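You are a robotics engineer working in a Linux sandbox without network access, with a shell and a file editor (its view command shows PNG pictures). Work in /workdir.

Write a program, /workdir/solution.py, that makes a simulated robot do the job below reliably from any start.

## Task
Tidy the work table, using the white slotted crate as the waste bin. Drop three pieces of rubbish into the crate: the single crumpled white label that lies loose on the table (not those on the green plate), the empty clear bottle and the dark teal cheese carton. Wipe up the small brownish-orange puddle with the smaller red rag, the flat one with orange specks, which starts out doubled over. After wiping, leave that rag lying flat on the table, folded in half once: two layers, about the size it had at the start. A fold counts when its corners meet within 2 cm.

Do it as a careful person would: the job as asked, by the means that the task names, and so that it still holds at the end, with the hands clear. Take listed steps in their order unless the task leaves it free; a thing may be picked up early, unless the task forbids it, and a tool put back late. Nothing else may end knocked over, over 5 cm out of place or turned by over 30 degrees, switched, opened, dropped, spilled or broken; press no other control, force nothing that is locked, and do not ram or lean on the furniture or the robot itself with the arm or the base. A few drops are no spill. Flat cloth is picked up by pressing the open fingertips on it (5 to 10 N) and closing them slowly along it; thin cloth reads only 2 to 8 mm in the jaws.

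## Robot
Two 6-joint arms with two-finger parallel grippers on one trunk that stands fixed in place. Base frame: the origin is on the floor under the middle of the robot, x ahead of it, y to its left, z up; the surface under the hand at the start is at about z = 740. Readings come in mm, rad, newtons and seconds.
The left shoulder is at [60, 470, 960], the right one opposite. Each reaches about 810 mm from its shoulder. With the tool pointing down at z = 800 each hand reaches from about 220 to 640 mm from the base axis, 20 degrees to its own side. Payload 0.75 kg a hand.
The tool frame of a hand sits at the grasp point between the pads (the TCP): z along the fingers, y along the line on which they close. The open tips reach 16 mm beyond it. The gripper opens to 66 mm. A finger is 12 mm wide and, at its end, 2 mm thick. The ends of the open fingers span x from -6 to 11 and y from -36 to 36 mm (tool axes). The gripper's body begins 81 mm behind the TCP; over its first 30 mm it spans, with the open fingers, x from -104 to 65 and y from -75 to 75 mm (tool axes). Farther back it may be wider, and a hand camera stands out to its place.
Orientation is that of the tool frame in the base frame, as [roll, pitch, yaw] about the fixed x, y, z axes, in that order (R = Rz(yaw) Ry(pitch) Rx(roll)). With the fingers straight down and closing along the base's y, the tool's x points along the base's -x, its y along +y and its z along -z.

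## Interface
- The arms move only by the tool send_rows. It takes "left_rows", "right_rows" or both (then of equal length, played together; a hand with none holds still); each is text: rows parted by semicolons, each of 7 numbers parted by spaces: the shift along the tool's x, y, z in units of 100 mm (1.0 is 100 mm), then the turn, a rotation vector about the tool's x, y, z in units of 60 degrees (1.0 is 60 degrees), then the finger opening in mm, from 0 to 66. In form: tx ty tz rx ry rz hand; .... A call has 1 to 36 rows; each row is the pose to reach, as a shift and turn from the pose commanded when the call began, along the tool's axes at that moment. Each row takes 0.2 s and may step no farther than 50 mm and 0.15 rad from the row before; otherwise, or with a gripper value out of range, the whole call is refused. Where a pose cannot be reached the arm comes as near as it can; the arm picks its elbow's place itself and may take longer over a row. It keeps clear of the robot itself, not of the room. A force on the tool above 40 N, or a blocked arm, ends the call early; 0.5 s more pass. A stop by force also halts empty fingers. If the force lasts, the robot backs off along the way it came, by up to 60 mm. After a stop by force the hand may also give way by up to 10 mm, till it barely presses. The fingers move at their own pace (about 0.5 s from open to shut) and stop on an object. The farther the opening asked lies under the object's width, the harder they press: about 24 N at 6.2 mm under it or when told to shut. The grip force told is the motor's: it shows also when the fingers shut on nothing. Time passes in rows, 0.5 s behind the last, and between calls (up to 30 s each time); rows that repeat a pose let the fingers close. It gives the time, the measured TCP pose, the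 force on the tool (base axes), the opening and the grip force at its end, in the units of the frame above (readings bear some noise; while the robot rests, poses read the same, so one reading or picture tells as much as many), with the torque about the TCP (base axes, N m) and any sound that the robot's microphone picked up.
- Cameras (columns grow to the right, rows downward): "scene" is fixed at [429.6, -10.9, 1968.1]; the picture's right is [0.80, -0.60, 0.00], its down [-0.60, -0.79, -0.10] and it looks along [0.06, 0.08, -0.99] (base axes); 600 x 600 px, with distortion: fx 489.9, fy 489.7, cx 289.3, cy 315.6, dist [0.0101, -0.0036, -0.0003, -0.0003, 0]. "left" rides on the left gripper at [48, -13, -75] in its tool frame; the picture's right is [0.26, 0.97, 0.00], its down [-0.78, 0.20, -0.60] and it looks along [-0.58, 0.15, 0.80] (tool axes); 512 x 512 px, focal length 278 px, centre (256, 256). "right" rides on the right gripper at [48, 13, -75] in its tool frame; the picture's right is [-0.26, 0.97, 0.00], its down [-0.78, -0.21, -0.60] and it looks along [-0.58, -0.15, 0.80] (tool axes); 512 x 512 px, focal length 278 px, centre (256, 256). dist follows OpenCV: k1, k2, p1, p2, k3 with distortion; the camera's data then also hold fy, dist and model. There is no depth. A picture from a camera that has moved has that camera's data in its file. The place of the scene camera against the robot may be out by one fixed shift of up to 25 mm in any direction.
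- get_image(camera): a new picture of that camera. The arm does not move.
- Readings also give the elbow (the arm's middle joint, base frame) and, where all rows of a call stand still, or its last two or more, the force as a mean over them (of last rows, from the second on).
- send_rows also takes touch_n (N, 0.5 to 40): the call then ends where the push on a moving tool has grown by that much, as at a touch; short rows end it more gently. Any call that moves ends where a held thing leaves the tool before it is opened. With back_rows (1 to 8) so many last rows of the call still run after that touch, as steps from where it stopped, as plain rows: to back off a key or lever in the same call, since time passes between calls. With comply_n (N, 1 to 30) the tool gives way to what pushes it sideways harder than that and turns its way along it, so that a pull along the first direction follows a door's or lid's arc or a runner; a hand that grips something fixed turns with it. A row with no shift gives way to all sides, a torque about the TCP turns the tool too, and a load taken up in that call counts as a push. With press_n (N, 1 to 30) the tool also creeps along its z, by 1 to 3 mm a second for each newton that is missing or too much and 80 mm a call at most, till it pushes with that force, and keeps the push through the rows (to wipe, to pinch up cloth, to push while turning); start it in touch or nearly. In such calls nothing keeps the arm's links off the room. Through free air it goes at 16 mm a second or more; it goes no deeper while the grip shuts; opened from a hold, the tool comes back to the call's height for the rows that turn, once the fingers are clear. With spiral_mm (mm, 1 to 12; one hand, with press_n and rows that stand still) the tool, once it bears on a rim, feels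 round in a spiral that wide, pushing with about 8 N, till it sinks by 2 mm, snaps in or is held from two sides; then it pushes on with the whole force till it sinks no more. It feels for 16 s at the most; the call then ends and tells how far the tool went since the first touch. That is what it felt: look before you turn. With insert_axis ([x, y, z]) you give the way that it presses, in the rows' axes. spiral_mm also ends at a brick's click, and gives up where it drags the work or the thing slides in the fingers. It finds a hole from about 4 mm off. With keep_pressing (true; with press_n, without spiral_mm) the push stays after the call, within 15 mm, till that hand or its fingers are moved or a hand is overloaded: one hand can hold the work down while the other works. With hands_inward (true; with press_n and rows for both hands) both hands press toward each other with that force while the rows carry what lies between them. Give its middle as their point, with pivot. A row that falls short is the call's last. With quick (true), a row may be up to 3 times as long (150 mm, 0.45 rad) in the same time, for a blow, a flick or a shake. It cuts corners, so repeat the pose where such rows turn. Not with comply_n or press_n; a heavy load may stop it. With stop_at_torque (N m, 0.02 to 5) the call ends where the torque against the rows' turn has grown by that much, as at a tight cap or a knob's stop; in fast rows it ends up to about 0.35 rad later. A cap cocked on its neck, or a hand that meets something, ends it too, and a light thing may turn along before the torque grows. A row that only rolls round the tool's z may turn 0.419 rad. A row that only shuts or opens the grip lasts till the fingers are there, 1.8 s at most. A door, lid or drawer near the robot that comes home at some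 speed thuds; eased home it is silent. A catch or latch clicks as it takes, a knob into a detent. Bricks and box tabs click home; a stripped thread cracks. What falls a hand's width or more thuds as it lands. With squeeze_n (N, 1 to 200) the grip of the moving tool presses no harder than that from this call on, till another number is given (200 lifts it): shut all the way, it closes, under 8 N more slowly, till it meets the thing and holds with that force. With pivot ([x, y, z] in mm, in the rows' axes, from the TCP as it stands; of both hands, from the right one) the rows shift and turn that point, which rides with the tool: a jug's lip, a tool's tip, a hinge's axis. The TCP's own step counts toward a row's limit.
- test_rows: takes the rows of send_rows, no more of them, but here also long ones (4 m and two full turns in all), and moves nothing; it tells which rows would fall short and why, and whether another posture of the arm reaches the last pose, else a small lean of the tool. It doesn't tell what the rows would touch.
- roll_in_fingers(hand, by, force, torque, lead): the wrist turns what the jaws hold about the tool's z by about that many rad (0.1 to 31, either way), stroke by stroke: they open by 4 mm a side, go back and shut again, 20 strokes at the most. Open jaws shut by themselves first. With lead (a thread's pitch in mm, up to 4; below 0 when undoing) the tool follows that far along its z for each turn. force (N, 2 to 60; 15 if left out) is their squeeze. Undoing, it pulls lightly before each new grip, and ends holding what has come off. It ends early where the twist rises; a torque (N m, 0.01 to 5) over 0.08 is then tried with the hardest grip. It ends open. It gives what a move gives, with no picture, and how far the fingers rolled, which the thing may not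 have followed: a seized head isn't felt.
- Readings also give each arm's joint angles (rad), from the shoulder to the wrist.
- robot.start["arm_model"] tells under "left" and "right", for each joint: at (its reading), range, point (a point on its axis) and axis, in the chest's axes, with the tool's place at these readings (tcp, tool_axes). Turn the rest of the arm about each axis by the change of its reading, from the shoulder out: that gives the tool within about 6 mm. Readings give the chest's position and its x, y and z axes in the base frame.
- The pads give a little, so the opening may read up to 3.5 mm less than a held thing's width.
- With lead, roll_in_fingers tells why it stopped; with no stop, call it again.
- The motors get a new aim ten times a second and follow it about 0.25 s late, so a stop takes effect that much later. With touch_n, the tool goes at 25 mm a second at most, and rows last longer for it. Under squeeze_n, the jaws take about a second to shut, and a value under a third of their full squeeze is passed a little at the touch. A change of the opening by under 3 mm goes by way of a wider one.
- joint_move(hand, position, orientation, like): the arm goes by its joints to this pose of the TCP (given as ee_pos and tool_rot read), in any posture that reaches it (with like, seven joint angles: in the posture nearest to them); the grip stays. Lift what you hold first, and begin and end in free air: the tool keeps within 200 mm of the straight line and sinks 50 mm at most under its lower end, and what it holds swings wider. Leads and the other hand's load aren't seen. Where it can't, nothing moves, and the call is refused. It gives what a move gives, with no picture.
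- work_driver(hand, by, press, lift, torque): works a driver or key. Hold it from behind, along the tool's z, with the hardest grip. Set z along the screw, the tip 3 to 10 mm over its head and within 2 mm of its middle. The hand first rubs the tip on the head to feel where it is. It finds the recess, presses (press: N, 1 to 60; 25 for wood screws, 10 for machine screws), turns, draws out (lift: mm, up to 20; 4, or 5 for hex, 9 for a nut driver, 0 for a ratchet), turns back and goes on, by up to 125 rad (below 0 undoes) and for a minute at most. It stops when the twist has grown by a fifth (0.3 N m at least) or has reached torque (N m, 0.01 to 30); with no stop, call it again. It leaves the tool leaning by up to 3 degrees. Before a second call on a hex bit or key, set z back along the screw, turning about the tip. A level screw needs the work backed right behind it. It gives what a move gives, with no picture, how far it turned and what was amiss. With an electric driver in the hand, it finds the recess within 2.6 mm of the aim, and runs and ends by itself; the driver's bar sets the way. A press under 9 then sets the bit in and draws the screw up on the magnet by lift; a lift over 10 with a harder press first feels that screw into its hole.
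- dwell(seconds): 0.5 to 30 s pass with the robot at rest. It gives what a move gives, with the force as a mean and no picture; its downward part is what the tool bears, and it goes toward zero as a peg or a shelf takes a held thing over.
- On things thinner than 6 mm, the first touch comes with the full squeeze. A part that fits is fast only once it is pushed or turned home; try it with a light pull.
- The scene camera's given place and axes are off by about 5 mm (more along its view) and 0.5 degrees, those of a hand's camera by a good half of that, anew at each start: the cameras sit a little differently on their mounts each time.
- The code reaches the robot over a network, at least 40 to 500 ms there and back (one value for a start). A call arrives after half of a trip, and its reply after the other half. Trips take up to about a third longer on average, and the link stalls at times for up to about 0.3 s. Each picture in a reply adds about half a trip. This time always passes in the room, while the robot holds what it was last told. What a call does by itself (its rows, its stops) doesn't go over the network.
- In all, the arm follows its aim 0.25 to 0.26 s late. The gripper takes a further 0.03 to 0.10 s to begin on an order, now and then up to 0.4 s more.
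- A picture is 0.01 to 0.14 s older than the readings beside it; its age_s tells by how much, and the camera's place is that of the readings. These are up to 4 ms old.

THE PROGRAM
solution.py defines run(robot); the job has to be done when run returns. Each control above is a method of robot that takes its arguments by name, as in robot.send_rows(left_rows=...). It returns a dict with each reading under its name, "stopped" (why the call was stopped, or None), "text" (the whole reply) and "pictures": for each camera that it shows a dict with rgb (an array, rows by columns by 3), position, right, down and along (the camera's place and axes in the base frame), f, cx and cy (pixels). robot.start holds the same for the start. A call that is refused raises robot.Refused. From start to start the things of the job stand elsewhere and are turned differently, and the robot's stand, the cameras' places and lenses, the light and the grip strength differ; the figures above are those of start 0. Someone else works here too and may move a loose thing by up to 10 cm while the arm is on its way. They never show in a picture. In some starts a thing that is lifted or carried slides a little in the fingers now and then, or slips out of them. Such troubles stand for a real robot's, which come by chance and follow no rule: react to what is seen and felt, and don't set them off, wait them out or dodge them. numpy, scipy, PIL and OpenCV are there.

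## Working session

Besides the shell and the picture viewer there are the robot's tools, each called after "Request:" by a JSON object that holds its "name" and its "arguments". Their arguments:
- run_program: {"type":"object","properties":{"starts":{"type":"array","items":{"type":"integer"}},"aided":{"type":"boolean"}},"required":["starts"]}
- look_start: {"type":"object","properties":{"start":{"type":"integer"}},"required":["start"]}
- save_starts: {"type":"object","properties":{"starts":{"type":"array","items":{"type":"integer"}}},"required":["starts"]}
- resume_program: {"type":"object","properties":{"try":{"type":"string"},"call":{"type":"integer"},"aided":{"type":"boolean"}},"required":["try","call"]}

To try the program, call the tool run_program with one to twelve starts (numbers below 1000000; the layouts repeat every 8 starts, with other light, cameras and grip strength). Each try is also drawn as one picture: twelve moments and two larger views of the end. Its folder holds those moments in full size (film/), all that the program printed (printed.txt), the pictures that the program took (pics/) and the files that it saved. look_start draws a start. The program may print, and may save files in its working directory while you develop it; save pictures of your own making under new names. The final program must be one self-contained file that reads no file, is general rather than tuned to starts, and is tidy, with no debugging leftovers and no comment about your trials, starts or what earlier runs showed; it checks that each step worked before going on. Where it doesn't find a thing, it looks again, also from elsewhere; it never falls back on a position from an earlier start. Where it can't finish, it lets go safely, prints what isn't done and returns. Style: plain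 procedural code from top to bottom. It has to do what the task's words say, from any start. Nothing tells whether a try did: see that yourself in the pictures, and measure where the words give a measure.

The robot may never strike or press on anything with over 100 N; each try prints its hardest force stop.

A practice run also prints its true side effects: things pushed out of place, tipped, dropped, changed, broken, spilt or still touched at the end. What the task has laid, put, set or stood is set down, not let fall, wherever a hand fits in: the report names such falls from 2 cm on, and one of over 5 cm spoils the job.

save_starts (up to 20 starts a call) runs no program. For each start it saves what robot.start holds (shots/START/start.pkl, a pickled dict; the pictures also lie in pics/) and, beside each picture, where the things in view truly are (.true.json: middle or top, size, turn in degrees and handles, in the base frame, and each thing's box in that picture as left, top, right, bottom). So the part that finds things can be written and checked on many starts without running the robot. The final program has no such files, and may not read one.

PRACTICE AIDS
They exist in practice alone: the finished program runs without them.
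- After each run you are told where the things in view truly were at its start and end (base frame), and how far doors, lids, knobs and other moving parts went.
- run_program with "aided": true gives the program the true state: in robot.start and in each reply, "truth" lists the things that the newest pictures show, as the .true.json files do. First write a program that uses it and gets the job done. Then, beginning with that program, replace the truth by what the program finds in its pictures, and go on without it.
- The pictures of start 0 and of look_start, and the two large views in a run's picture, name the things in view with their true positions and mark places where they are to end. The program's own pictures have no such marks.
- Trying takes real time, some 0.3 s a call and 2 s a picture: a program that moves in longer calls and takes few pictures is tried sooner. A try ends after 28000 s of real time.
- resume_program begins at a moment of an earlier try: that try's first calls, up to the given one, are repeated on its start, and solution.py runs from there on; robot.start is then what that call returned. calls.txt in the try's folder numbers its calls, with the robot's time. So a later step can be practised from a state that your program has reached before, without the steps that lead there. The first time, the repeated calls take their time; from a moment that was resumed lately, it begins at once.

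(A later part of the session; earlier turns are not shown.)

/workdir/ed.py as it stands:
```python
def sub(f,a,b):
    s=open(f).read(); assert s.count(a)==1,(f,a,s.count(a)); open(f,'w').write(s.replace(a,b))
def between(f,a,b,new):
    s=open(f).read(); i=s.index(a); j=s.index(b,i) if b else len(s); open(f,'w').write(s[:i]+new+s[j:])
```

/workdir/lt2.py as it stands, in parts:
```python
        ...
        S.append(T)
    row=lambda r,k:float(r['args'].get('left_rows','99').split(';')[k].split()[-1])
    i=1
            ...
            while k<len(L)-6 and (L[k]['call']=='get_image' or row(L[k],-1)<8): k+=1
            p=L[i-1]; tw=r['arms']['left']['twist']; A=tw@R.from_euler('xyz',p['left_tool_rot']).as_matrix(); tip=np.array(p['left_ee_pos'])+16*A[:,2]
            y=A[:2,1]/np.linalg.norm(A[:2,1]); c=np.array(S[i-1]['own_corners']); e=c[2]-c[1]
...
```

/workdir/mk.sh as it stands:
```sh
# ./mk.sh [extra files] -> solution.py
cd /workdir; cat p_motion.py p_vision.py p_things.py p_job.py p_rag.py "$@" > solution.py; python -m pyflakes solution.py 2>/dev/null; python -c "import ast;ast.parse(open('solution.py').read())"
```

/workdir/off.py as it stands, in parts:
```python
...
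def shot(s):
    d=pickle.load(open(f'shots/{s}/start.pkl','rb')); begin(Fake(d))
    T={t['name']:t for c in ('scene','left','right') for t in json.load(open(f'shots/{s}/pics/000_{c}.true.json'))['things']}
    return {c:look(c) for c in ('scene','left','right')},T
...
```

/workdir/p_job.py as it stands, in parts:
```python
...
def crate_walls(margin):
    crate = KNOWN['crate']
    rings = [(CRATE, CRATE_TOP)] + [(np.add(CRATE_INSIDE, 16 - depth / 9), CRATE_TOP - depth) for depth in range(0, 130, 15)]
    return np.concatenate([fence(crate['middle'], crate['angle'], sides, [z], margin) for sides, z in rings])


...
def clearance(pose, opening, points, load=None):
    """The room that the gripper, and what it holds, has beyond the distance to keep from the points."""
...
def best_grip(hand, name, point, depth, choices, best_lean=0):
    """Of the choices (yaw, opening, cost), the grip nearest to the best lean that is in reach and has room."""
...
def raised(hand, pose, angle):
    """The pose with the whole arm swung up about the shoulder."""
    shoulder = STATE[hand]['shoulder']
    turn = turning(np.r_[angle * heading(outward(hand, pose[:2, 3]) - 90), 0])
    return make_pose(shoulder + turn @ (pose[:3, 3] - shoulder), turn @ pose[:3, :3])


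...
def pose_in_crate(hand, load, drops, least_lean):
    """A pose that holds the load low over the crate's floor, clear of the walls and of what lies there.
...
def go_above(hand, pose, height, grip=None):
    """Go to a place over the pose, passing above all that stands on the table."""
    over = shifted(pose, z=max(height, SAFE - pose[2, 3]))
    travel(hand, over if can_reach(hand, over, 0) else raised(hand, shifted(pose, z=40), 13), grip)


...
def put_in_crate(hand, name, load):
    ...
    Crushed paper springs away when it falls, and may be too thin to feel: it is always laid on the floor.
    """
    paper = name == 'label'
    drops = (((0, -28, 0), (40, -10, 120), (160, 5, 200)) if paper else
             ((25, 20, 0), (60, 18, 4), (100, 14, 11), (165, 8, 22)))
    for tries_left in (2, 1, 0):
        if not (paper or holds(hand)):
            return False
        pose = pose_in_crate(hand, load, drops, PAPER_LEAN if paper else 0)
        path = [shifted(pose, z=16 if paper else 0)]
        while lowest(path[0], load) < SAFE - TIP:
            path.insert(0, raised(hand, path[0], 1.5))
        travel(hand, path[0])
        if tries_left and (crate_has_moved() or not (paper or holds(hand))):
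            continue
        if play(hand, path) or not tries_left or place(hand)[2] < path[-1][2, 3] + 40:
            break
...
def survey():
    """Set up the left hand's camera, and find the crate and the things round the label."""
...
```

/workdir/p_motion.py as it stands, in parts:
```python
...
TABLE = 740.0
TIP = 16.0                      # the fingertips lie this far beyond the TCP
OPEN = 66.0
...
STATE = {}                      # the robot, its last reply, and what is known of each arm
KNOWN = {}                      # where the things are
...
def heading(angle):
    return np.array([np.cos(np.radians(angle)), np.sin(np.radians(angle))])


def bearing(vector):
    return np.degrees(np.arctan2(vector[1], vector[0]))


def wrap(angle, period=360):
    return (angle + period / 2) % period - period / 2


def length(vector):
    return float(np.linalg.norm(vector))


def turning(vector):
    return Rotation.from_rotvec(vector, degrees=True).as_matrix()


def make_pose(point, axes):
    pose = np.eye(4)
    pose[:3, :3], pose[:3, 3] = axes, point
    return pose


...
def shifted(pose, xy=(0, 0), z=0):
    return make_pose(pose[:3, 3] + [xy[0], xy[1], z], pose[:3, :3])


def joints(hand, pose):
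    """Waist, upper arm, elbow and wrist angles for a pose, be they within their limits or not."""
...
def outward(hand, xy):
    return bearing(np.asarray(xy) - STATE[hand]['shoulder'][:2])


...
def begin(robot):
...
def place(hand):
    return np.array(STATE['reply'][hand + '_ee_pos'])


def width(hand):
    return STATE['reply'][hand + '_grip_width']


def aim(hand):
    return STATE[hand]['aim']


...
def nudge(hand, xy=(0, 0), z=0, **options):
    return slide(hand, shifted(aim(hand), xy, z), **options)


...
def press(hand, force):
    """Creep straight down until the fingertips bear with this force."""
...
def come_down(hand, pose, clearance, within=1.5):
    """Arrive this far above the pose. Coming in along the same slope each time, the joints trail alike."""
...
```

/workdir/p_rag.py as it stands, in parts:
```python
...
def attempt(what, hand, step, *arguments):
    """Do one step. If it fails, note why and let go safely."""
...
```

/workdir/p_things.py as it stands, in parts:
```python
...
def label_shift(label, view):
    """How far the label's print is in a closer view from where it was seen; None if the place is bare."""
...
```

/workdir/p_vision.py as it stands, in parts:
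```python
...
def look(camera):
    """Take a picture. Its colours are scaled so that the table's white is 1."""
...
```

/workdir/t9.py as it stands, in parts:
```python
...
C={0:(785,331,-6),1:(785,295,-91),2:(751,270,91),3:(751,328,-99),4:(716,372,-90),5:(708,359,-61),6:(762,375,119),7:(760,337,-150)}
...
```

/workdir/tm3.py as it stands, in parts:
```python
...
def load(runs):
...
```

```bash
cd /workdir && python lt2.py runs/026* runs/030* runs/033* runs/034* runs/035* 2>&1 | cut -c1-150; cat ll.py lg.py t10.py
```

```text
026:31  P dir  14 lean  28 roll  0 open 57 span 48 Fz 15 mv   7  -1 w 0.8 g 31 top  7 fl 0.93 | w 0.8 g 31 moved 21
026:33  P dir  30 lean  28 roll  0 open 60 span 54 Fz 15 mv  -3   4 w 12.0 g  0 top 17 fl 0.18 | w 12.0 g  0 moved 34 held @11
026:34  P dir  14 lean  36 roll  0 open 60 span 48 Fz 22 mv  -9  -2 w 1.0 g 30 top  7 fl 0.91 | w 0.8 g 29 moved 24
026:35  P dir 124 lean  16 roll  0 open 55 span 52 Fz 10 mv   5   2 w 1.5 g 31 top 24 fl 0.28 | w 1.5 g 30 moved 5
030:33  - dir  31 lean  28 roll  0 open 61 span 54 Fz 13 mv   3  10 w 0.7 g 32 top 16 fl 0.53 | w 0.0 g 30 moved 29
030:34  - dir  27 lean  24 roll  0 open 61 span 52 Fz 14 mv -16  -4 w 0.0 g 26 top 36 fl 0.63 | w 0.0 g 26 moved 193
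030:36  - dir  20 lean   8 roll  0 open 57 span 50 Fz 11 mv   5  16 w 0.0 g 24 top 21 fl 0.47 | w 0.0 g 24 moved 15
030:36  - dir  78 lean   0 roll  0 open 40 span 24 Fz 13 mv  -8   5 w 1.6 g 32 top 19 fl 0.23 | w 1.6 g 32 moved 4
030:37  - dir 132 lean   0 roll  0 open 55 span 53 Fz 11 mv   4   2 w 6.5 g  5 top 29 fl 0.15 | w 1.4 g 31 moved 16
030:38  - dir  28 lean  32 roll  0 open 61 span 53 Fz 13 mv  -2   0 w 7.5 g  3 top 31 fl 0.24 | w 1.5 g 22 moved 13
030:39  - dir  31 lean  24 roll  0 open 61 span 53 Fz 10 mv   5   0 w 1.4 g 32 top 17 fl 0.56 | w 1.1 g 33 moved 12
030:40  - dir 139 lean  16 roll  0 open 52 span 54 Fz 11 mv   4  -7 w 1.6 g 29 top 15 fl 0.53 | w 1.6 g 29 moved 18
030:43  - dir 127 lean  16 roll  0 open 54 span 53 Fz  9 mv   7   0 w 1.6 g 22 top 26 fl 0.23 | w 1.6 g 23 moved 17
033:33  - dir  34 lean  28 roll  0 open 66 span 54 Fz 18 mv   6  17 w 0.0 g 32 top 41 fl 0.54 | w 0.0 g 33 moved 31 force@23
033:34  - dir  14 lean  36 roll  0 open 66 span 48 Fz 22 mv  -2  -1 w 1.3 g 29 top 20 fl 0.75 | w 1.0 g 28 moved 22 force@56
033:36  - dir   5 lean  12 roll  0 open 60 span 44 Fz 14 mv  -3  16 w 0.0 g 31 top 12 fl 0.44 | w 0.0 g 30 moved 238
033:37  - dir 177 lean   0 roll  0 open 65 span 40 Fz 10 mv   1  -1 w 1.6 g 11 top 26 fl 0.16 | w 1.6 g 11 moved 7
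033:43  - dir 137 lean  16 roll  0 open 64 span 53 Fz 11 mv   8   8 w 1.5 g 27 top 28 fl 0.08 | w 1.5 g 27 moved 11
033:46  - dir  30 lean  32 roll  0 open 66 span 54 Fz  7 mv   6   8 w 1.4 g 28 top 20 fl 0.25 | w 1.4 g 28 moved 16
033:47  - dir  16 lean  24 roll  0 open 64 span 49 Fz 15 mv   6   1 w 1.2 g 16 top 10 fl 0.83 | w 1.2 g 15 moved 23
033:48  - dir 134 lean  16 roll  0 open 64 span 54 Fz 11 mv  99  99 w 0.0 g 20 top 99 fl 0.59 | w 0.0 g 20 moved 0
# usage: ll.py run a b [thing] -> left-hand log lines with the truth of a thing
import pickle,sys,numpy as np
np.set_printoptions(suppress=True,precision=1,linewidth=200)
L=pickle.load(open(sys.argv[1]+'/log.pkl','rb')); h='left'; name=sys.argv[4] if len(sys.argv)>4 else 'crumpled label'
for i in range(int(sys.argv[2]),min(len(L),int(sys.argv[3])+1)):
    r=L[i]; t=[t for t in r.get('truth',[]) if t['name']==name]
    T='%s top %d %s'%(np.array(t[0]['centre']).astype(int),t[0].get('top_z',0),t[0].get('lies_open','')) if t else '-'
    if r['call']=='get_image': continue
    a={k[:5]:v for k,v in r['args'].items() if 'rows' not in k and k!='insert_axis'}; n=r['args'].get(h+'_rows','').count(';')+1
    print(i,'n%d'%n,*a.values(),np.array(r[h+'_ee_pos']),'F',np.array(r[h+'_contact_force']).astype(int),'w',r[h+'_grip_width'],'g',int(r[h+'_grip_force']),T,(r['stopped'] or '')[11:45])
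# usage: lg.py run a b [hand] -> compact log lines
import pickle,sys,numpy as np
np.set_printoptions(suppress=True,precision=1,linewidth=200)
L=pickle.load(open(sys.argv[1]+'/log.pkl','rb')); h=sys.argv[4] if len(sys.argv)>4 else 'right'
for i in range(int(sys.argv[2]),min(len(L),int(sys.argv[3])+1)):
    r=L[i]
    if h+'_ee_pos' not in r or r['call']=='get_image': print(i,r['call']); continue
    a={k:v for k,v in r['args'].items() if 'rows' not in k and k!='insert_axis'}; n=r['args'].get(h+'_rows','').count(';')+1
    print(i,'t%.1f n%d'%(r['t'],n),a or '',np.array(r[h+'_ee_pos']),np.degrees(r[h+'_tool_rot']),'F',np.array(r[h+'_contact_force']).round(),'w',r[h+'_grip_width'],'g',r[h+'_grip_force'],r['stopped'] or '')
from off import *
import glob
for s in range(8):
    v,T=shot(s); 
    for h in('left','right'): STATE[h]['twist']=np.eye(3)
    b=np.array(T['empty bottle']['centre'][:2]); l=np.array(T['crumpled label']['centre'][:2]); c=np.array(T['cheese carton']['centre'][:2])
    cr=T['slotted crate']
    KNOWN.update(bottle=dict(middle=b,lying=False),carton=dict(middle=c,angle=90,sides=(122,58),z=775),crate=dict(middle=np.array(cr['centre'][:2]),angle=cr['yaw']+90))
    out=[]
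    for d in (140,150,160,170,0,10,20,30):
        try:
            span=40*abs(np.cos(np.radians(d)))+37*abs(np.sin(np.radians(d)))
            p,o=best_grip('left','label',np.r_[l,TABLE],TIP,[(d-6+90+k,min(66,span+14),0) for k in(0,180)])
            sh=max(max(0,-clearance(p,o,pts)) for pts in obstacles('label'))
            out.append('%3d/%2d/%1d'%(np.degrees(np.arcsin(p[2,0])),np.degrees(np.arcsin(p[2,1])),min(9,sh)))
        except Trouble: out.append('    -   ')
    print(s,(b-l).astype(int),*out)
```

```bash
cd /workdir && for r in runs/034* runs/035*; do echo "${r#runs/} $(grep -h 'LAB' $r/note.txt | sed 's/LAB //; s/roll 0 //' | tr '\n' ' ' | cut -c1-260)"; done | sed 's/_start/:/'; python t10.py
```

```text
034:48 A dir 111 lean 0 open 59: |w40.3 [-5  2] r99 t4 f1.00 |w25.3 [-5  2] r92 t18 f0.77 |w16.3 [-6  3] r90 t22 f0.57 |w1.4 [-7  3] r90 t25 f0.18 g26 lifted True w1.2 g26 end [723.0, 271.0, 765.0] off 5 gained True 
034:49 A dir 121 lean 0 open 60: |w38.4 [-4  4] r103 t12 f0.99 |w29.8 [-6  5] r97 t18 f0.87 |w15.6 [-5  7] r96 t23 f0.58 |w1.6 [-7  7] r102 t24 f0.23 g21 lifted True w1.6 g21 end [417.0, 1880.0, 1557.0] off 1700 gained False 
034:50 A dir 148 lean 0 open 64: |w42.1 [ 6 -3] r166 t18 f0.91 |w28.1 [ 5 -2] r19 t27 f0.45 |w14.8 [ 6 -3] r46 t32 f0.27 |w1.3 [ 7 -3] r77 t33 f0.12 g23 lifted True w1.2 g23 end [636.0, 188.0, 748.0] off 52 gained True 
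034:51 A dir 110 lean 0 open 58: |w37.8 [ -4 -25] r157 t64 f0.47 |w28.3 [-99  99] r57 t99 f0.93 |w14.7 [ 99 -99] r63 t99 f0.46 |w0.0 [-99  99] r50 t99 f0.62 g26 lifted False w0.0 g25 gone 
034:52 B dir 15 lean 8 open 63: |w40.8 [-5  3] r6 t5 f0.99 |w28.9 [-1  3] r9 t13 f0.80 |w13.5 [-1  4] r8 t16 f0.54 |w5.1 [-3  5] r8 t16 f0.46 g2 lifted True w1.6 g20 end [654.0, 374.0, 750.0] off 21 gained True 
034:53 B dir 125 lean 0 open 64: ! |w40.0 [-4 -7] r136 t33 f0.59 |w27.5 [-99 -99] r1 t99 f0.65 |w13.6 [-99 -99] r163 t99 f0.60 |w0.0 [-99 -99] r142 t99 f0.87 g25 lifted True w0.0 g24 end [-1117.0, -2674.0, 985.0] off 3480 gained True 
034:54 A dir 123 lean 4 open 63: |w40.1 [-8  4] r105 t9 f1.00 |w26.4 [-5  7] r97 t21 f0.79 |w14.6 [-7  7] r95 t25 f0.57 |w1.2 [-8  7] r100 t25 f0.24 g33 lifted True w1.2 g33 end [-1880.0, 800.0, 9.0] off 2588 gained False 
034:55 B dir 21 lean 20 open 66: |w40.5 [0 0] r22 t4 f1.00 |w26.9 [3 2] r28 t7 f1.00 |w13.9 [11  4] r32 t13 f0.82 |w1.4 [7 1] r20 t25 f0.60 g19 lifted True w1.4 g19 end [784.0, 377.0, 751.0] off 24 gained True 
034:56 B dir 145 lean 16 open 65: |w38.6 [6 7] r145 t29 f0.63 |w29.0 [ 3 16] r136 t32 f0.45 |w14.8 [ 2 22] r116 t30 f0.47 |w1.2 [ 4 26] r121 t28 f0.41 g19 lifted True w1.2 g19 end [753.0, 386.0, 753.0] off 22 gained True 
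034:57 A dir 114 lean 0 open 58: |w39.9 [-7 -9] r59 t17 f0.92 ! |w24.8 [-8 -9] r65 t29 f0.68 |w11.9 [ -6 -10] r86 t36 f0.34 |w1.3 [ -4 -10] r94 t37 f0.18 g33 lifted True w1.3 g33 end [595.0, 240.0, 749.0] off 115 gained False 
034:58 B dir 28 lean 24 open 66: |w39.6 [-3 -1] r26 t12 f1.00 |w25.4 [-5 -3] r15 t23 f0.70 |w16.6 [-7 -5] r20 t19 f0.69 |w1.6 [-4 -5] r26 t23 f0.42 g32 lifted True w1.6 g32 end [666.0, 263.0, 752.0] off 23 gained True 
034:59 B dir 134 lean 16 open 63: |w40.5 [12 -6] r116 t9 f1.00 ! |w25.9 [11 -9] r117 t13 f0.86 |w13.4 [ 13 -10] r128 t13 f0.73 |w1.4 [14 -9] r128 t13 f0.48 g34 lifted True w1.4 g33 end [674.0, 390.0, 749.0] off 30 gained True 
035:60 dir 25 lean -28 open 65 z762: |w40.3 [ 1 -1] r18 t23 f0.99 |w23.0 [ 0 -3] r18 t31 f0.56 |w5.4 [ 2 -2] r77 t32 f0.22 g3 end [662.0, 323.0, 750.0] off [34] {} 
035:61 dir 19 lean -24 open 66 z758: ! |w40.0 [ 0 -2] r4 t17 f0.88 |w23.9 [1 3] r152 t23 f0.28 |w1.9 [0 4] r94 t22 f0.11 g30 end [699.0, 356.0, 753.0] off [5] {} 
035:64 dir 154 lean -32 open 66 z758: ! |w40.3 [0 2] r156 t14 f0.87 |w24.2 [ 0 13] r110 t13 f0.82 |w1.3 [-1 13] r111 t18 f0.59 g28 end [-1830.0, 810.0, 1297.0] off [2595] {} 
035:67 dir 151 lean 24 open 65 z754: ! |w40.0 [ 3 -4] r151 t15 f0.86 |w24.4 [  0 -17] r111 t13 f0.86 |w0.0 [-53  36] r38 t14 f0.92 g16 dir 45 lean -24 open 66 z758: |w40.6 [5 4] r59 t15 f0.80 ! |w23.8 [ 0 26] r114 t13 f0.75 |w1.1 [-6 26] r135 t12 f0.75 g21 end [645.0
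035:68 dir 25 lean -28 open 65 z761: |w40.3 [ 5 -2] r16 t15 f0.96 |w23.8 [ 4 -5] r4 t14 f0.68 |w0.7 [-1 -7] r174 t14 f0.48 g32 end [664.0, 346.0, 751.0] off [19] {} 
035:69 dir 17 lean -23 open 66 z757: ! ! |w40.0 [-1  3] r18 t15 f0.88 |w24.4 [-6  4] r28 t21 f0.51 |w1.8 [-2  3] r83 t21 f0.23 g13 end [701.0, 366.0, 749.0] off [12] {} 
035:72 dir 149 lean -32 open 66 z758: |w38.1 [-3 -6] r0 t30 f0.83 |w25.1 [ 99 -99] r121 t99 f0.41 |w0.0 [ 99 -99] r129 t99 f0.80 g26 end [625.0, 1317.0, 11.0] off [938, 876] {'label': Trouble('the label is neither on the table nor to be seen in the crate')} 
035:75 dir 144 lean 23 open 66 z754: |w39.4 [4 8] r151 t32 f0.54 |w25.0 [ 1 17] r131 t32 f0.44 |w2.5 [ 2 23] r106 t33 f0.35 g5 end [731.0, 335.0, 755.0] off [32] {} 
035:80 dir 160 lean -36 open 63 z758: |w41.4 [ 0 -1] r163 t16 f0.92 |w25.2 [-1 -4] r40 t26 f0.37 |w1.5 [-3 -5] r103 t26 f0.16 g22 end [752.0, 374.0, 748.0] off [18] {} 
035:83 dir 149 lean 24 open 65 z754: |w38.0 [6 4] r161 t26 f0.74 ! |w24.0 [ 8 24] r29 t32 f0.48 |w1.2 [ 6 25] r60 t34 f0.35 g17 end [733.0, 362.0, 751.0] off [28] {} 
0 [72 48]  16/ 0/4  16/ 0/6  24/ 0/6  24/ 0/6  28/ 0/9     -        -        -   
1 [ 66 -47]     -        -        -        -     39/-5/5  35/ 0/5  36/ 0/0  27/ 0/0
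2 [ 68 -53]     -        -     39/-11/9  27/-11/9  35/ 0/8  35/ 0/0  28/ 0/0  24/ 0/0
3 [83 28]  16/ 0/7  24/ 0/8  28/ 0/9  27/ 5/9 -31/-11/9     -        -        -   
4 [ 51 -99]   0/ 0/9 -31/11/0 -39/ 0/5  24/ 0/0  16/ 0/0   7/ 0/0   0/ 0/0   4/ 0/3
5 [ 161 -192]   0/ 0/0   0/ 0/0   0/ 0/0   0/ 0/0   0/ 0/0   0/ 0/0   0/ 0/0   4/ 0/3
6 [ 76 -38]     -        -        -     39/-11/9  39/-5/9  35/ 0/9  36/ 0/2  27/ 0/2
7 [ 85 -68]   0/ 0/9   0/ 0/9   0/ 0/9  40/ 0/3  35/ 0/0  27/ 0/0  16/ 0/0  16/ 0/0
```

View /workdir/start0/pics/000_scene.png

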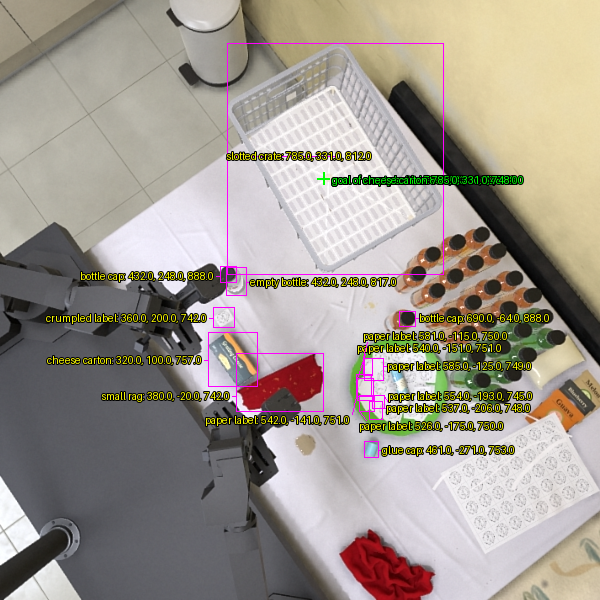

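```bash
cd /workdir && python ll.py runs/035_start64 33 53; echo; python ll.py runs/035_start67 92 110; echo; python ll.py runs/035_start83 44 55
```

```text
33 n8 5 [354.2 190.1 759.9] F [-7  9  6] w 66.0 g 0 [360 200 742] top 744 1.0 
34 n8 5 [354.4 189.7 757.6] F [-7  9 10] w 66.0 g 0 [360 200 742] top 744 1.0 
35 n8 5 [354.5 189.6 757.6] F [-8 11 10] w 66.0 g 0 [360 200 742] top 744 1.0 
36 n3 [355.2 188.8 757.9] F [0 0 0] w 42.1 g 2 [361 201 748] top 758 0.91 row 3 (left hand): the held thing 
37 n1 [354.9 189.  757.9] F [ 2 -5  0] w 40.3 g 0 [362 202 747] top 754 0.87 
38 n2 [355.4 188.8 758. ] F [0 1 0] w 24.2 g 0 [366 212 746] top 753 0.82 
39 n6 [354.9 189.  758.4] F [-4  7  2] w 1.3 g 27 [368 211 749] top 758 0.59 
40 n1 [355.  188.9 758.4] F [-3  4  1] w 1.3 g 28 [368 211 749] top 759 0.6 
41 n3 [353.8 191.2 781.5] F [ 5 -9 -8] w 1.3 g 27 [367 213 772] top 782 0.6 
42 n8 [352.9 191.  958.9] F [ 0  0 -8] w 1.3 g 27 [364 212 949] top 960 0.58 
43 n15 [748.  390.  958.4] F [-29   2  -4] w 1.3 g 27 [771 388 946] top 957 0.56 
45 n11 [728.  391.  787.1] F [-28   3   3] w 1.3 g 27 [747 389 770] top 777 0.64 
46 n8 3 [727.1 391.  770.7] F [-25   2   9] w 1.3 g 27 [746 389 754] top 761 0.64 
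47 n8 3 [727.9 390.7 770.4] F [-18   1   7] w 1.3 g 27 [747 389 754] top 761 0.64 
48 n9 [728.  390.6 770.6] F [8 0 0] w 30.2 g 0 [ 685  700 1789] top 1811 0.68 
49 n3 [728.  390.6 770.6] F [ 7 -1  0] w 48.1 g 0 [ 981 1306 1935] top 1958 0.29 
50 n3 [720.1 391.4 768.1] F [ 3  0 -5] w 48.1 g 0 [1061 1411 1470] top 1493 0.45 
51 n11 [748.9 387.5 940.6] F [-2  0 -7] w 48.1 g 0 [ 913 -486 1041] top 1061 0.45 
52 n5 [ 628.6  367.1 1043.5] F [28 -4  6] w 66.0 g 0 [-1862   914  1358] top 1375 0.74 

92 n1 [298.3 197.1 758.1] F [-2  2 -1] w 23.8 g 0 [284 174 745] top 753 0.75 
93 n6 [299.1 196.4 758.2] F [ 4 -2  1] w 1.1 g 21 [277 177 745] top 752 0.75 
94 n1 [299.1 196.5 758.1] F [0 0 1] w 1.1 g 20 [277 177 745] top 752 0.74 
95 n3 [298.4 197.9 783.7] F [  6  -5 -10] w 1.1 g 21 [279 176 767] top 778 0.67 
96 n8 [297.7 198.1 961. ] F [ 0  0 -8] w 1.1 g 21 [280 179 943] top 954 0.69 
97 n16 [683.  413.5 958.2] F [-17   1   0] w 0.0 g 16 [708 427 946] top 963 0.42 
99 n12 [660.1 415.8 781.5] F [-20   1   2] w 0.0 g 16 [681 430 767] top 781 0.58 
100 n8 3 [661.  415.5 765.7] F [-20   1  11] w 0.0 g 16 [674 422 768] top 783 0.39 
101 n8 3 [661.3 415.4 765.7] F [-9  1  9] w 0.0 g 16 [674 422 768] top 783 0.41 
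102 n9 [662.4 408.5 766.2] F [-10   0   7] w 29.4 g 0 [678 431 767] top 783 0.39 
103 n3 [662.9 407.6 766.3] F [-5 -2  6] w 47.0 g 0 [679 438 767] top 783 0.4 
104 n4 [656.1 414.2 770.2] F [14 -1 -8] w 47.9 g 0 [678 454 757] top 769 0.56 
105 n12 [685.5 414.2 944.7] F [ 0  0 -8] w 47.9 g 0 [710 447 944] top 962 0.36 
106 n4 [ 620.7  362.1 1054.4] F [-27   5 -10] w 66.1 g 0 [ 647  409 1037] top 1052 0.45 

44 n8 [352.8 183.3 956.3] F [ 0  1 -8] w 1.2 g 17 [348 177 954] top 976 0.37 
45 n17 [719.8 358.3 970.9] F [-22   3  -1] w 1.2 g 16 [731 354 977] top 994 0.24 
47 n12 [699.8 360.6 783.6] F [-14   1   4] w 1.2 g 16 [712 356 788] top 807 0.27 
48 n8 3 [699.6 360.6 765.8] F [-22   3  10] w 1.2 g 16 [712 356 770] top 789 0.24 
49 n8 3 [700.  360.5 765.9] F [-16   2   8] w 1.2 g 17 [712 356 770] top 789 0.27 
50 n9 [700.2 352.4 766.4] F [-18   1   5] w 29.5 g 0 [733 359 751] top 762 0.65 
51 n3 [699.9 351.5 766.7] F [-25   1   7] w 48.0 g 0 [734 362 751] top 762 0.64 
52 n4 [692.9 359.2 766.6] F [21 -2 -8] w 48.2 g 0 [733 362 751] top 762 0.6 
53 n12 [722.1 359.1 952.9] F [ 0  0 -8] w 48.2 g 0 [733 362 751] top 762 0.6 
54 n4 [ 623.1  360.8 1035.6] F [-2  1 -7] w 66.0 g 0 [733 362 751] top 762 0.6 
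```

```bash
cd /workdir && cat off.py | head -60; cat t9.py; python - <<'E'
import pickle
L=pickle.load(open('runs/035_start64/log.pkl','rb'))
for t in L[44]['truth']:
    if 'crate' in t['name'] or 'crumpled' in t['name']: print(t)
E
```

```text
# offline harness: exec the program parts, replay logged pictures
import pickle,glob,sys,json,numpy as np,cv2
src=''.join(open(f).read() for f in ['p_motion.py','p_vision.py']+[f for f in ['p_things.py','p_job.py','p_rag.py'] if glob.glob(f)])
exec(src)
np.set_printoptions(suppress=True,precision=1,linewidth=200)
class Fake:
    def __init__(s,start): s.start=start; s.now=start
    def get_image(s,camera): return s.now
def views(run,cam=None):
    "yield (index, view, truth) of a logged run; the reading is the last before the picture"
    L=pickle.load(open(run+'/log.pkl','rb')); f=Fake(L[0]); begin(f); T={}
    for i,r in enumerate(L):
        T.update({t['name']:t for t in r.get('truth',[])})
        if 'left_ee_pos' in r: STATE['reply']=r
        for c in r.get('pictures',{}):
            if cam in (None,c): f.now=r; yield i,look(c),dict(T)
def shot(s):
    d=pickle.load(open(f'shots/{s}/start.pkl','rb')); begin(Fake(d))
    T={t['name']:t for c in ('scene','left','right') for t in json.load(open(f'shots/{s}/pics/000_{c}.true.json'))['things']}
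    return {c:look(c) for c in ('scene','left','right')},T
def img(c,g=215): 
    c=np.nan_to_num(c); c=np.dstack([c]*3) if c.ndim==2 else c
    return np.ascontiguousarray(np.clip(c*g,0,255).astype(np.uint8)[...,::-1])
def sheet(ims,cols,f='v/a.png',scale=1):
    h=max(i.shape[0] for i in ims); w=max(i.shape[1] for i in ims)
    ims=[cv2.copyMakeBorder(i,0,h-i.shape[0]+2,0,w-i.shape[1]+2,0) for i in ims]
    while len(ims)%cols: ims.append(np.zeros_like(ims[0]))
    o=np.vstack([np.hstack(ims[i:i+cols]) for i in range(0,len(ims),cols)])
    cv2.imwrite(f,cv2.resize(o,None,fx=scale,fy=scale,interpolation=cv2.INTER_AREA) if scale!=1 else o)
def tag(im,t): cv2.putText(im,str(t),(3,14),0,.5,(0,0,0),3); cv2.putText(im,str(t),(3,14),0,.5,(0,255,255),1); return im
def cell(grid,p): 
    a=np.array([grid[0,1]-grid[0,0],grid[1,0]-grid[0,0]]).T
    return (np.linalg.solve(a,(np.asarray(p,float).reshape(-1,2)-grid[0,0]).T).T).round().astype(np.int32)
def replay(run,cam=None):
    "like views, with the calibration that the program had at the time"
    L=pickle.load(open(run+'/log.pkl','rb')); f=Fake(L[0]); begin(f); T={}
    for i,r in enumerate(L):
        T.update({t['name']:t for t in r.get('truth',[])})
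        if 'left_ee_pos' in r: STATE['reply']=r
        for h,a in r.get('arms',{}).items(): STATE[h].update({k:np.copy(x) for k,x in a.items()})
        if i:
            for c in r.get('pictures',{}):
                f.now=r; v=look(c); v['whole']=np.float32(r['pictures'][c]['rgb'])/STATE['white'][c]
                if cam in (None,c): yield i,v,dict(T)
def cached():
    shot(0)
    for tg,v,T,arm in pickle.load(open('cache.pkl','rb')):
        if arm: STATE[v['camera']].update(arm)
        yield tg,dict(v,colours=np.float32(v['colours'])),T
from off import *
import time,re
C={0:(785,331,-6),1:(785,295,-91),2:(751,270,91),3:(751,328,-99),4:(716,372,-90),5:(708,359,-61),6:(762,375,119),7:(760,337,-150)}
src2=open('p_job.py').read(); e=src2[src2.index('    drops = ')+12:src2.index('    for tries_left')].strip()
D=[eval(e,{'paper':p}) for p in(1,0)]
for k,(x,y,a) in C.items():
  for err in map(float,sys.argv[1:]):
    shot(0); true=np.array([x,y],float); KNOWN['crate']={'middle':true+err*heading(outward('left',true)),'angle':a+90}; out=[]; t=time.process_time()
    P=pose_at([400,200],885,-30); Q=pose_at([320,100],765,-90)
    for n,load,d in(('L',np.array([[x,y,z] for x in (-12, 12) for y in (-10, 10) for z in (0, TIP)]),D[0]),('B',box_points(P,P[:2,3],0,(50,50),BOTTLE_TOP),D[1]),('C',box_points(Q,Q[:2,3],90,(122,58),775),D[1])):
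        try: p=pose_in_crate("left",load,d,24*(n=="L"))
        except Trouble: out.append(n+' NONE'); continue
        cr=KNOWN['crate']; seen=cr['middle']; cr['middle']=true
        m=-beyond(p[:3,3]+load@p[:3,:3].T,cr['middle'],cr['angle'],CRATE_INSIDE).max()
        out.append('%s h%3d l%2d b%2d f%3d a%s'%(n,lowest(p,load)-CRATE_FLOOR+.5,np.degrees(np.arccos(-p[2,2]))+.5,np.degrees(joints('left',p)[2]),m,','.join(str(int(-cv2.pointPolygonTest(cv2.convexHull(np.float32(p[:3,3]+load@p[:3,:3].T)[:,:2].copy()),o.tolist(),True))) for o,_ in KNOWN['binned'])))
        out[-1]+=' r%d'%min(clearance(raised('left',p,u),50,crate_walls(0),load) for u in(0,3,6,10)); cr['middle']=seen
        KNOWN['binned'].append((below(p,load),BOTTLE_TOP+6 if n=='B' else TABLE+45))
    print(k,int(err),' | '.join(out))
{'name': 'crumpled label', 'centre': [771.0, 387.0, 946.0], 'corners': [[793.0, 395.0, 953.0], [760.0, 402.0, 932.0], [752.0, 389.0, 945.0], [777.0, 371.0, 951.0]], 'top_z': 957.0, 'own_corners': [[760.0, 402.0, 932.0], [755.0, 388.0, 944.0], [772.0, 370.0, 946.0], [793.0, 395.0, 953.0]], 'lies_open': 0.57}
{'name': 'slotted crate', 'centre': [785.0, 331.0, 812.0], 'size': [323.0, 461.0, 145.0], 'yaw': -6.0, 'tilt': 0, 'foot_top_z': [740.0, 885.0], 'handles': [[760.0, 108.0, 871.0], [810.0, 553.0, 871.0]]}
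```

```bash
cd /workdir && cat > t12.py <<'E'
# label set-downs: reached height, model clearance against the true crate, crate motion
from off import *
shot(0)
for run in sys.argv[1:]:
    try: L=pickle.load(open(run+'/log.pkl','rb'))
    except Exception: continue
    T={}; S=[]
    for r in L: T.update({t['name']:t for t in r.get('truth',[])}); S.append(dict(T))
    for i,r in enumerate(L):
        if r['args'].get('press_n')==3 and 'left_rows' in r['args'] and 'press_n' not in L[i+1]['args'] and r['left_ee_pos'][0]>560:
            tw=r['arms']['left']['twist']; P=make_pose(r['left_ee_pos'],tw@Rotation.from_euler('xyz',r['left_tool_rot']).as_matrix())
            j=i
            while 'press_n' in L[j]['args']: j-=1
            c=S[j-1]['slotted crate']; KNOWN['crate']=dict(middle=np.array(c['centre'][:2]),angle=c['yaw']+90)
            mv=[int(length(np.subtract(S[k]['slotted crate']['centre'],c['centre']))) for k in (j,i,i+2,i+3,i+4,min(i+6,len(L)-1))]
            print(run[5:].replace('_start',':'),int(run.split('start')[1])%8,P[:3,3].round(),'lean %d'%np.degrees(np.arccos(-P[2,2])),'tipz %.0f'%(P[2,3]+16*P[2,2]),'room %.0f'%clearance(P,50,crate_walls(0)),'moved',mv)
            break
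E
python t12.py runs/033* runs/034* runs/035* | sort -k2,2 -s; python t9.py 0 12
```

```text
033:48 0 [725. 313. 854.] lean 33 tipz 841 room -3 moved [0, 0, 0, 2, 2, 2]
034:48 0 [721. 267. 796.] lean 40 tipz 783 room -18 moved [10, 11, 11, 12, 12, 12]
034:56 0 [731. 392. 770.] lean 24 tipz 756 room -13 moved [6, 6, 6, 9, 10, 10]
035:64 0 [728. 391. 770.] lean 24 tipz 756 room -15 moved [6, 8, 8, 13, 13, 13]
035:72 0 [758. 386. 766.] lean 36 tipz 753 room -2 moved [0, 0, 1, 1, 1, 1]
035:80 0 [754. 389. 766.] lean 35 tipz 753 room -4 moved [0, 0, 1, 1, 1, 1]
033:33 1 [734. 320. 763.] lean 41 tipz 751 room 19 moved [0, 0, 0, 0, 0, 0]
034:49 1 [710. 202. 824.] lean 47 tipz 814 room -2 moved [0, 0, 0, 1, 1, 1]
034:57 1 [706. 202. 823.] lean 44 tipz 811 room -3 moved [1, 1, 1, 1, 1, 1]
033:34 2 [711. 242. 759.] lean 39 tipz 747 room 23 moved [0, 0, 0, 0, 0, 0]
034:50 2 [684. 165. 818.] lean 43 tipz 807 room -7 moved [0, 0, 0, 0, 0, 0]
034:58 2 [684. 278. 762.] lean 24 tipz 747 room 16 moved [0, 0, 0, 0, 0, 0]
033:43 3 [688. 363. 765.] lean 18 tipz 750 room 41 moved [0, 0, 2, 3, 3, 3]
034:59 3 [688. 362. 768.] lean 18 tipz 753 room 42 moved [0, 0, 0, 0, 0, 0]
035:67 3 [701. 358. 766.] lean 24 tipz 751 room 43 moved [0, 0, 5, 7, 7, 7]
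035:75 3 [704. 350. 766.] lean 24 tipz 751 room 46 moved [0, 0, 1, 2, 2, 2]
035:83 3 [700. 360. 766.] lean 24 tipz 751 room 41 moved [0, 0, 2, 3, 3, 3]
033:36 4 [634. 362. 762.] lean 3 tipz 746 room 37 moved [0, 1, 1, 1, 1, 1]
034:52 4 [637. 380. 762.] lean 3 tipz 746 room 44 moved [0, 1, 4, 4, 4, 4]
035:60 4 [682. 347. 763.] lean 24 tipz 748 room 31 moved [0, 1, 5, 5, 5, 5]
035:68 4 [682. 352. 763.] lean 24 tipz 748 room 35 moved [0, 1, 1, 2, 2, 2]
033:37 5 [633. 334. 761.] lean 3 tipz 745 room 22 moved [0, 0, 5, 6, 6, 6]
034:53 5 [627. 338. 761.] lean 0 tipz 745 room 20 moved [0, 0, 4, 5, 5, 5]
035:61 5 [693. 347. 763.] lean 24 tipz 748 room 16 moved [0, 0, 1, 1, 1, 1]
035:69 5 [692. 354. 763.] lean 24 tipz 748 room 12 moved [0, 0, 3, 4, 4, 4]
033:46 6 [741. 322. 759.] lean 45 tipz 747 room 17 moved [0, 0, 0, 0, 0, 0]
034:54 6 [653. 259. 829.] lean 19 tipz 814 room -11 moved [0, 4, 4, 4, 4, 4]
033:47 7 [758. 383. 764.] lean 42 tipz 752 room 16 moved [0, 0, 1, 2, 2, 2]
034:55 7 [756. 379. 763.] lean 39 tipz 751 room 13 moved [0, 0, 1, 1, 1, 1]
0 0 L h  0 l39 b29 f105 a r-1 | B h 25 l36 b32 f 49 a98 r33 | C h100 l39 b33 f 39 a36,171 r25
0 12 L h  0 l39 b32 f101 a r-4 | B h 25 l39 b34 f 61 a63 r26 | C h165 l54 b31 f 40 a157,65 r56
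1 0 L h  0 l36 b42 f102 a r17 | B h 25 l18 b30 f 37 a69 r22 | C h100 l48 b34 f 31 a24,126 r19
1 12 L h  0 l42 b32 f121 a r30 | B h 60 l15 b29 f 36 a56 r34 | C h100 l30 b33 f 34 a53,84 r33
2 0 L h  0 l30 b40 f120 a r22 | B h 25 l 3 b31 f 38 a64 r26 | C h100 l24 b35 f 28 a49,77 r27
2 12 L h  0 l42 b43 f124 a r25 | B h 25 l 9 b36 f 41 a64 r32 | C h100 l27 b34 f 25 a56,77 r25
3 0 L h  0 l24 b41 f106 a r32 | B h 60 l 9 b31 f 47 a67 r45 | C h100 l48 b31 f 51 a57,85 r19
3 12 L h  0 l27 b40 f105 a r40 | B h 60 l12 b30 f 47 a63 r47 | C h165 l51 b31 f 52 a52,67 r59
4 0 L h  0 l24 b52 f104 a r32 | B h 25 l 0 b49 f 36 a67 r25 | C h 25 l54 b36 f 62 a65,166 r38
4 12 L h  0 l24 b47 f102 a r30 | B h 25 l 0 b44 f 48 a67 r35 | C h100 l33 b36 f 51 a54,93 r29
5 0 L h  0 l33 b41 f 97 a r24 | B h 25 l 0 b33 f 69 a99 r38 | C h100 l36 b33 f 44 a59,115 r29
5 12 L h  0 l24 b39 f107 a r23 | B h 25 l 0 b39 f 63 a82 r34 | C h100 l36 b34 f 51 a55,114 r29
6 0 L h  0 l42 b43 f 94 a r22 | B h 25 l 6 b31 f 56 a68 r35 | C h100 l45 b34 f 34 a81,96 r22
6 12 L h  0 l36 b40 f103 a r20 | B h 25 l 6 b31 f 54 a59 r34 | C h100 l45 b35 f 41 a68,96 r22
7 0 L h  0 l36 b41 f109 a r12 | B h 25 l 6 b32 f 41 a58 r24 | C h100 l42 b31 f 44 a73,99 r24
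7 12 L h  0 l36 b40 f100 a r11 | B h 25 l 6 b31 f 48 a57 r28 | C h165 l45 b34 f 54 a62,85 r58
```

```bash
cd /workdir; for r in runs/033* runs/034* runs/035*; do s=${r##*start}; echo "$((s%8)) ${r#runs/} $(grep -h 'locate_crate' $r/note.txt | head -1 | sed 's/.*None//') $(grep -h 'calibrate(left' $r/note.txt | head -1 | sed 's/.*None//')"; done | sort -s -k1,1
```

```text
0 033_start48  {middle=[799. 334.] angle=84.0}[785 331 812]  [ 0.8 -0.9  0. ] [-5.2  1.   4.7]
0 034_start48  {middle=[798.8 334.7] angle=84.0}[785 331 812]  [ 0.9 -0.9  0. ] [-5.2  1.   4.7]
0 034_start56  {middle=[795.5 333.5] angle=84.0}[785 331 812]  [ 0.9 -0.3  0. ] [ 1.3  0.8 -0.4]
0 035_start64  {middle=[796.3 332.8] angle=84.0}[785 331 812]  [0.8 0.  0. ] [-4.8  1.7  4.4]
0 035_start72  {middle=[792.5 332. ] angle=84.0}[785 331 812]  [0.7 0.6 0. ] [-0.4  0.2  2.9]
0 035_start80  {middle=[790.8 335.3] angle=84.0}[785 331 812]  [1.3 0.3 0. ] [-1.2  5.   1.8]
1 033_start33  {middle=[794. 292.] angle=0.0}[785 295 812]  [ 0.6 -1.   0. ] [-5.1  5.2  3.3]
1 034_start49  {middle=[795.5 293. ] angle=0.0}[785 295 812]  [ 0.4 -1.8  0. ] [-3.6  0.4  0.1]
1 034_start57  {middle=[791.5 293.5] angle=0.0}[785 295 812]  [ 0.6 -1.2  0. ] [-3.  -1.8  4.6]
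2 033_start34  {middle=[737. 255.] angle=0.0}[751 270 812]  [-8.   0.7 -0. ] [-6.3 -0.1  5.2]
2 034_start50  {middle=[739.  256.5] angle=0.0}[751 270 812]  [-7.4  0.7  0. ] [-3.7 -2.8 -0.3]
2 034_start58  {middle=[740.5 269. ] angle=0.0}[751 270 812]  [-5.2 -0.1 -0. ] [-5.6  1.6  3.1]
3 033_start43  {middle=[767.  329.5] angle=171.0}[751 328 812]  [ 1.6 -0.4  0. ] [-2.5 -0.6 -4.5]
3 034_start51  {middle=[767. 330.] angle=171.0}[751 328 812]  [ 1.6 -0.2  0. ] [-5.3 -0.8  5.6]
3 034_start59  {middle=[767.5 328.5] angle=171.0}[751 328 812]  [ 1.6 -0.2  0. ] [-0.4 -1.4 -5.1]
3 035_start67  {middle=[766. 328.] angle=171.0}[751 328 812]  [1.5 0.  0. ] [-1.6  3.1  1.2]
3 035_start75  {middle=[766.5 334. ] angle=169.5}[751 328 812]  [ 2.2 -0.2  0. ] [-1.3 -0.   0.6]
3 035_start83  {middle=[765. 330.] angle=171.0}[751 328 812]  [1.6 0.  0. ] [-2.4  1.5 -0.8]
4 033_start36  {middle=[723.5 371. ] angle=0.0}[716 372 812]  [ 1.  -1.7  0. ] [-8.3  1.   3.1]
4 034_start52  {middle=[725. 372.] angle=0.0}[716 372 812]  [ 1.2 -2.3  0. ] [-4.   0.6 -2.6]
4 035_start60  {middle=[725. 372.] angle=0.0}[716 372 812]  [ 1.1 -2.3  0. ] [-3.2 -1.6  2.6]
4 035_start68  {middle=[723. 375.] angle=0.0}[716 372 812]  [ 1.1 -2.2  0. ] [ 1.6  0.9 -4.1]
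5 033_start37  {middle=[700. 366.] angle=30.0}[708 359 812]  [-2.9  2.2 -0. ] [-3.8 -2.3  3.8]
5 034_start53  {middle=[697.1 366.2] angle=28.5}[708 359 812]  [-2.5  3.1 -0. ] [-3.3 -0.9  8. ]
5 035_start61  {middle=[697.8 366.3] angle=28.5}[708 359 812]  [-2.6  2.9 -0. ] [-6.9 -0.9  5. ]
5 035_start69  {middle=[698.5 367. ] angle=28.5}[708 359 812]  [-2.   2.9 -0. ] [-3.7  2.8  1.1]
6 033_start46  {middle=[767.3 366.3] angle=30.0}[762 375 812]  [-0.5 -2.6  0. ] [-1.7  0.5  1.7]
6 034_start54  {middle=[767.8 368.3] angle=28.5}[762 375 812]  [ 0.1 -2.5  0. ] [-4.  -1.8  1.4]
7 033_start47  {middle=[784.  322.5] angle=118.5}[760 337 812]  [ 2.1 -4.2  0. ] [-1.7 -2.4  0.5]
7 034_start55  {middle=[784.  321.5] angle=120.0}[760 337 812]  [ 1.7 -4.1  0. ] [-1.   0.9  0.5]
```

```bash
cd /workdir
cat > t13.py <<'E'
from off import *
import time
load=np.array([[x,y,z] for x in (-12, 12) for y in (-10, 10) for z in (0, TIP)])
src2=open('p_job.py').read(); e=src2[src2.index('    drops = ')+12:src2.index('    for tries_left')].strip(); D=eval(e,{'paper':1})
for m,tw in (((799,334),(.8,-.9,0)),((795.5,333.5),(.9,-.3,0)),((796.3,332.8),(.8,0,0)),((792.5,332),(.7,.6,0)),((790.8,335.3),(1.3,.3,0)),((803,331),(.8,0,0)),((785,331),(.8,0,0))):
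    shot(0); STATE['left']['twist']=turning(tw); KNOWN['crate']={'middle':np.array(m,float),'angle':84}; t=time.process_time()
    p=pose_in_crate('left',load,D,24); t=time.process_time()-t
    r=lambda:min(clearance(raised('left',p,u),50,crate_walls(0),load) for u in(0,3,6,10))
    a=r(); KNOWN['crate']['middle']=np.array([785,331.]); print(m,p[:3,3].round(),'lean %.0f bend %.0f room believed %.0f true %.0f  cpu %.1f'%(np.degrees(np.arccos(-p[2,2])),np.degrees(joints('left',p)[2]),a,r(),t))
E
python t13.py
```

```text
(799, 334) [763. 391. 766.] lean 39 bend 30 room believed -13 true -3  cpu 2.7
(795.5, 333.5) [728. 393. 765.] lean 24 bend 25 room believed -14 true -13  cpu 2.4
(796.3, 332.8) [729. 393. 765.] lean 24 bend 25 room believed -14 true -13  cpu 2.6
(792.5, 332) [757. 389. 766.] lean 36 bend 32 room believed -9 true -3  cpu 2.5
(790.8, 335.3) [755. 392. 766.] lean 36 bend 33 room believed -8 true -4  cpu 2.6
(803, 331) [740. 439. 766.] lean 27 bend 26 room believed -14 true -15  cpu 2.5
(785, 331) [767. 402. 766.] lean 39 bend 30 room believed -1 true -1  cpu 2.2
```

```bash
cd /workdir && python - <<'E'
from ed import *
sub('p_job.py',"PAPER_LEAN if paper else 0)","36 if paper else 0)")
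E
sed -i 's/D,24)/D,36)/' t13.py; sed -i 's/24\*(n=="L")/36*(n=="L")/' t9.py; python t13.py; python t9.py 10
cat > x_lab3.py <<'E'


def lab(): return TR.get('crumpled label')
def take_label(hand, label):
    choices = [(label['angle'] + turn - 90, 26, 0.12 * abs(wrap(turn - 90, 180))) for turn in range(0, 360, 10)]
    pose, opening = best_grip(hand, 'label', np.r_[label['middle'], TABLE], TIP, choices, 0)
    corner = pose[:3, :3] @ [2.5 - 6 * np.clip(pose[2, 0] / 0.2, -1, 1), 0, 0]
    pose = shifted(pose, -corner[:2])
    go_above(hand, pose, 120, OPEN)
    come_down(hand, pose, 55, 5)
    shift = label_shift(label, look(hand))
    if shift is None:
        return None
    nudge(hand, grip=opening, z=30)
    if not come_down(hand, shifted(pose, shift - 2.5 * heading(outward(hand, pose[:2, 3]))), 24, 2):
        return None
    press(hand, 5)
    look(hand)
    shut(hand)
    look(hand)
    return np.array([[x, y, z] for x in (-12, 12) for y in (-10, 10) for z in (0, TIP)])
def shut(hand):
    A=aim(hand)[:3,:3]; y=A[:2,1]/length(A[:2,1]); F=np.array([y,[y[1],-y[0]]]).T; c0=np.array(lab()['centre'][:2]); C=np.array(lab()['own_corners'])
    out='LAB dir %d lean %d roll %d open %d z%.0f:'%((bearing(y)-bearing(C[2]-C[1]))%180,np.degrees(np.arcsin(A[2,0])),np.degrees(np.arcsin(A[2,1])),width(hand),place(hand)[2])
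    for goal in (26,13,0):
        for _ in range(4):
            rows=max(1,int(round((STATE[hand]['grip']-goal)/4)))
            if nudge(hand,grip=goal,rows=rows,hold=3 if goal<1 else 0,press_n=5): break
            STATE[hand]['grip']=width(hand); out+=' !'
        t=lab(); C=np.array(t['own_corners'])
        out+=' |w%.1f %s r%d t%d f%.2f'%(width(hand),np.int32(((t['centre'][:2]-c0)@F).clip(-99,99)),(bearing(y)-bearing(C[2]-C[1]+C[3]-C[0]))%180,min(99,t['top_z']-740),t['lies_open'])
    NOTE.append(out+' g%.0f'%STATE['reply']['left_grip_force'])
def _run(robot):
    begin(robot); survey()
    attempt('label','left',bin_rubbish,'label',find_label,take_label)
    NOTE.append('LAB end %s off %s %s'%(lab()['centre'],[int(length(lab()['centre'][:2]-b[0])) for b in KNOWN['binned']],KNOWN['not done']))
E
./mk.sh dbg.py x_lab3.py
```

```text
(799, 334) [763. 391. 766.] lean 39 bend 30 room believed -13 true -3  cpu 1.7
(795.5, 333.5) [760. 390. 766.] lean 39 bend 34 room believed -13 true -6  cpu 1.8
(796.3, 332.8) [761. 389. 766.] lean 39 bend 33 room believed -13 true -5  cpu 2.1
(792.5, 332) [757. 389. 766.] lean 36 bend 32 room believed -9 true -3  cpu 2.0
(790.8, 335.3) [755. 392. 766.] lean 36 bend 33 room believed -8 true -4  cpu 1.9
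(803, 331) [727. 311. 766.] lean 36 bend 41 room believed -18 true -15  cpu 2.0
(785, 331) [767. 402. 766.] lean 39 bend 30 room believed -1 true -1  cpu 2.1
0 10 L h  0 l39 b34 f 99 a r-5 | B h 25 l39 b35 f 59 a63 r26 | C h165 l54 b32 f 40 a157,65 r56
1 10 L h  0 l39 b40 f105 a r19 | B h 25 l21 b34 f 46 a52 r32 | C h100 l45 b32 f 33 a23,103 r20
2 10 L h  0 l39 b40 f124 a r25 | B h 25 l 6 b31 f 41 a71 r30 | C h100 l27 b35 f 25 a56,77 r26
3 10 L h  0 l36 b46 f105 a r38 | B h 60 l12 b32 f 57 a58 r64 | C h165 l51 b32 f 51 a49,68 r58/workdir/t9.py:15: RuntimeWarning: invalid value encountered in arccos
  out.append('%s h%3d l%2d b%2d f%3d a%s'%(n,lowest(p,load)-CRATE_FLOOR+.5,np.degrees(np.arccos(-p[2,2]))+.5,np.degrees(joints('left',p)[2]),m,','.join(str(int(-cv2.pointPolygonTest(cv2.convexHull(np.float32(p[:3,3]+load@p[:3,:3].T)[:,:2].copy()),o.tolist(),True))) for o,_ in KNOWN['binned'])))
Traceback (most recent call last):
  File "/workdir/t9.py", line 15, in <module>
    out.append('%s h%3d l%2d b%2d f%3d a%s'%(n,lowest(p,load)-CRATE_FLOOR+.5,np.degrees(np.arccos(-p[2,2]))+.5,np.degrees(joints('left',p)[2]),m,','.join(str(int(-cv2.pointPolygonTest(cv2.convexHull(np.float32(p[:3,3]+load@p[:3,:3].T)[:,:2].copy()),o.tolist(),True))) for o,_ in KNOWN['binned'])))
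               ~~~~~~~~~~~~~~~~~~~~~~~~~~~~^~~~~~~~~~~~~~~~~~~~~~~~~~~~~~~~~~~~~~~~~~~~~~~~~~~~~~~~~~~~~~~~~~~~~~~~~~~~~~~~~~~~~~~~~~~~~~~~~~~~~~~~~~~~~~~~~~~~~~~~~~~~~~~~~~~~~~~~~~~~~~~~~~~~~~~~~~~~~~~~~~~~~~~~~~~~~~~~~~~~~~~~~~~~~~~~~~~~~~~~~~~~~~~~~~~~~~~~~~~~~~~~~~~~~~~~~~~~~~~~~~~~~~~~~~~~~
ValueError: cannot convert float NaN to integer
```

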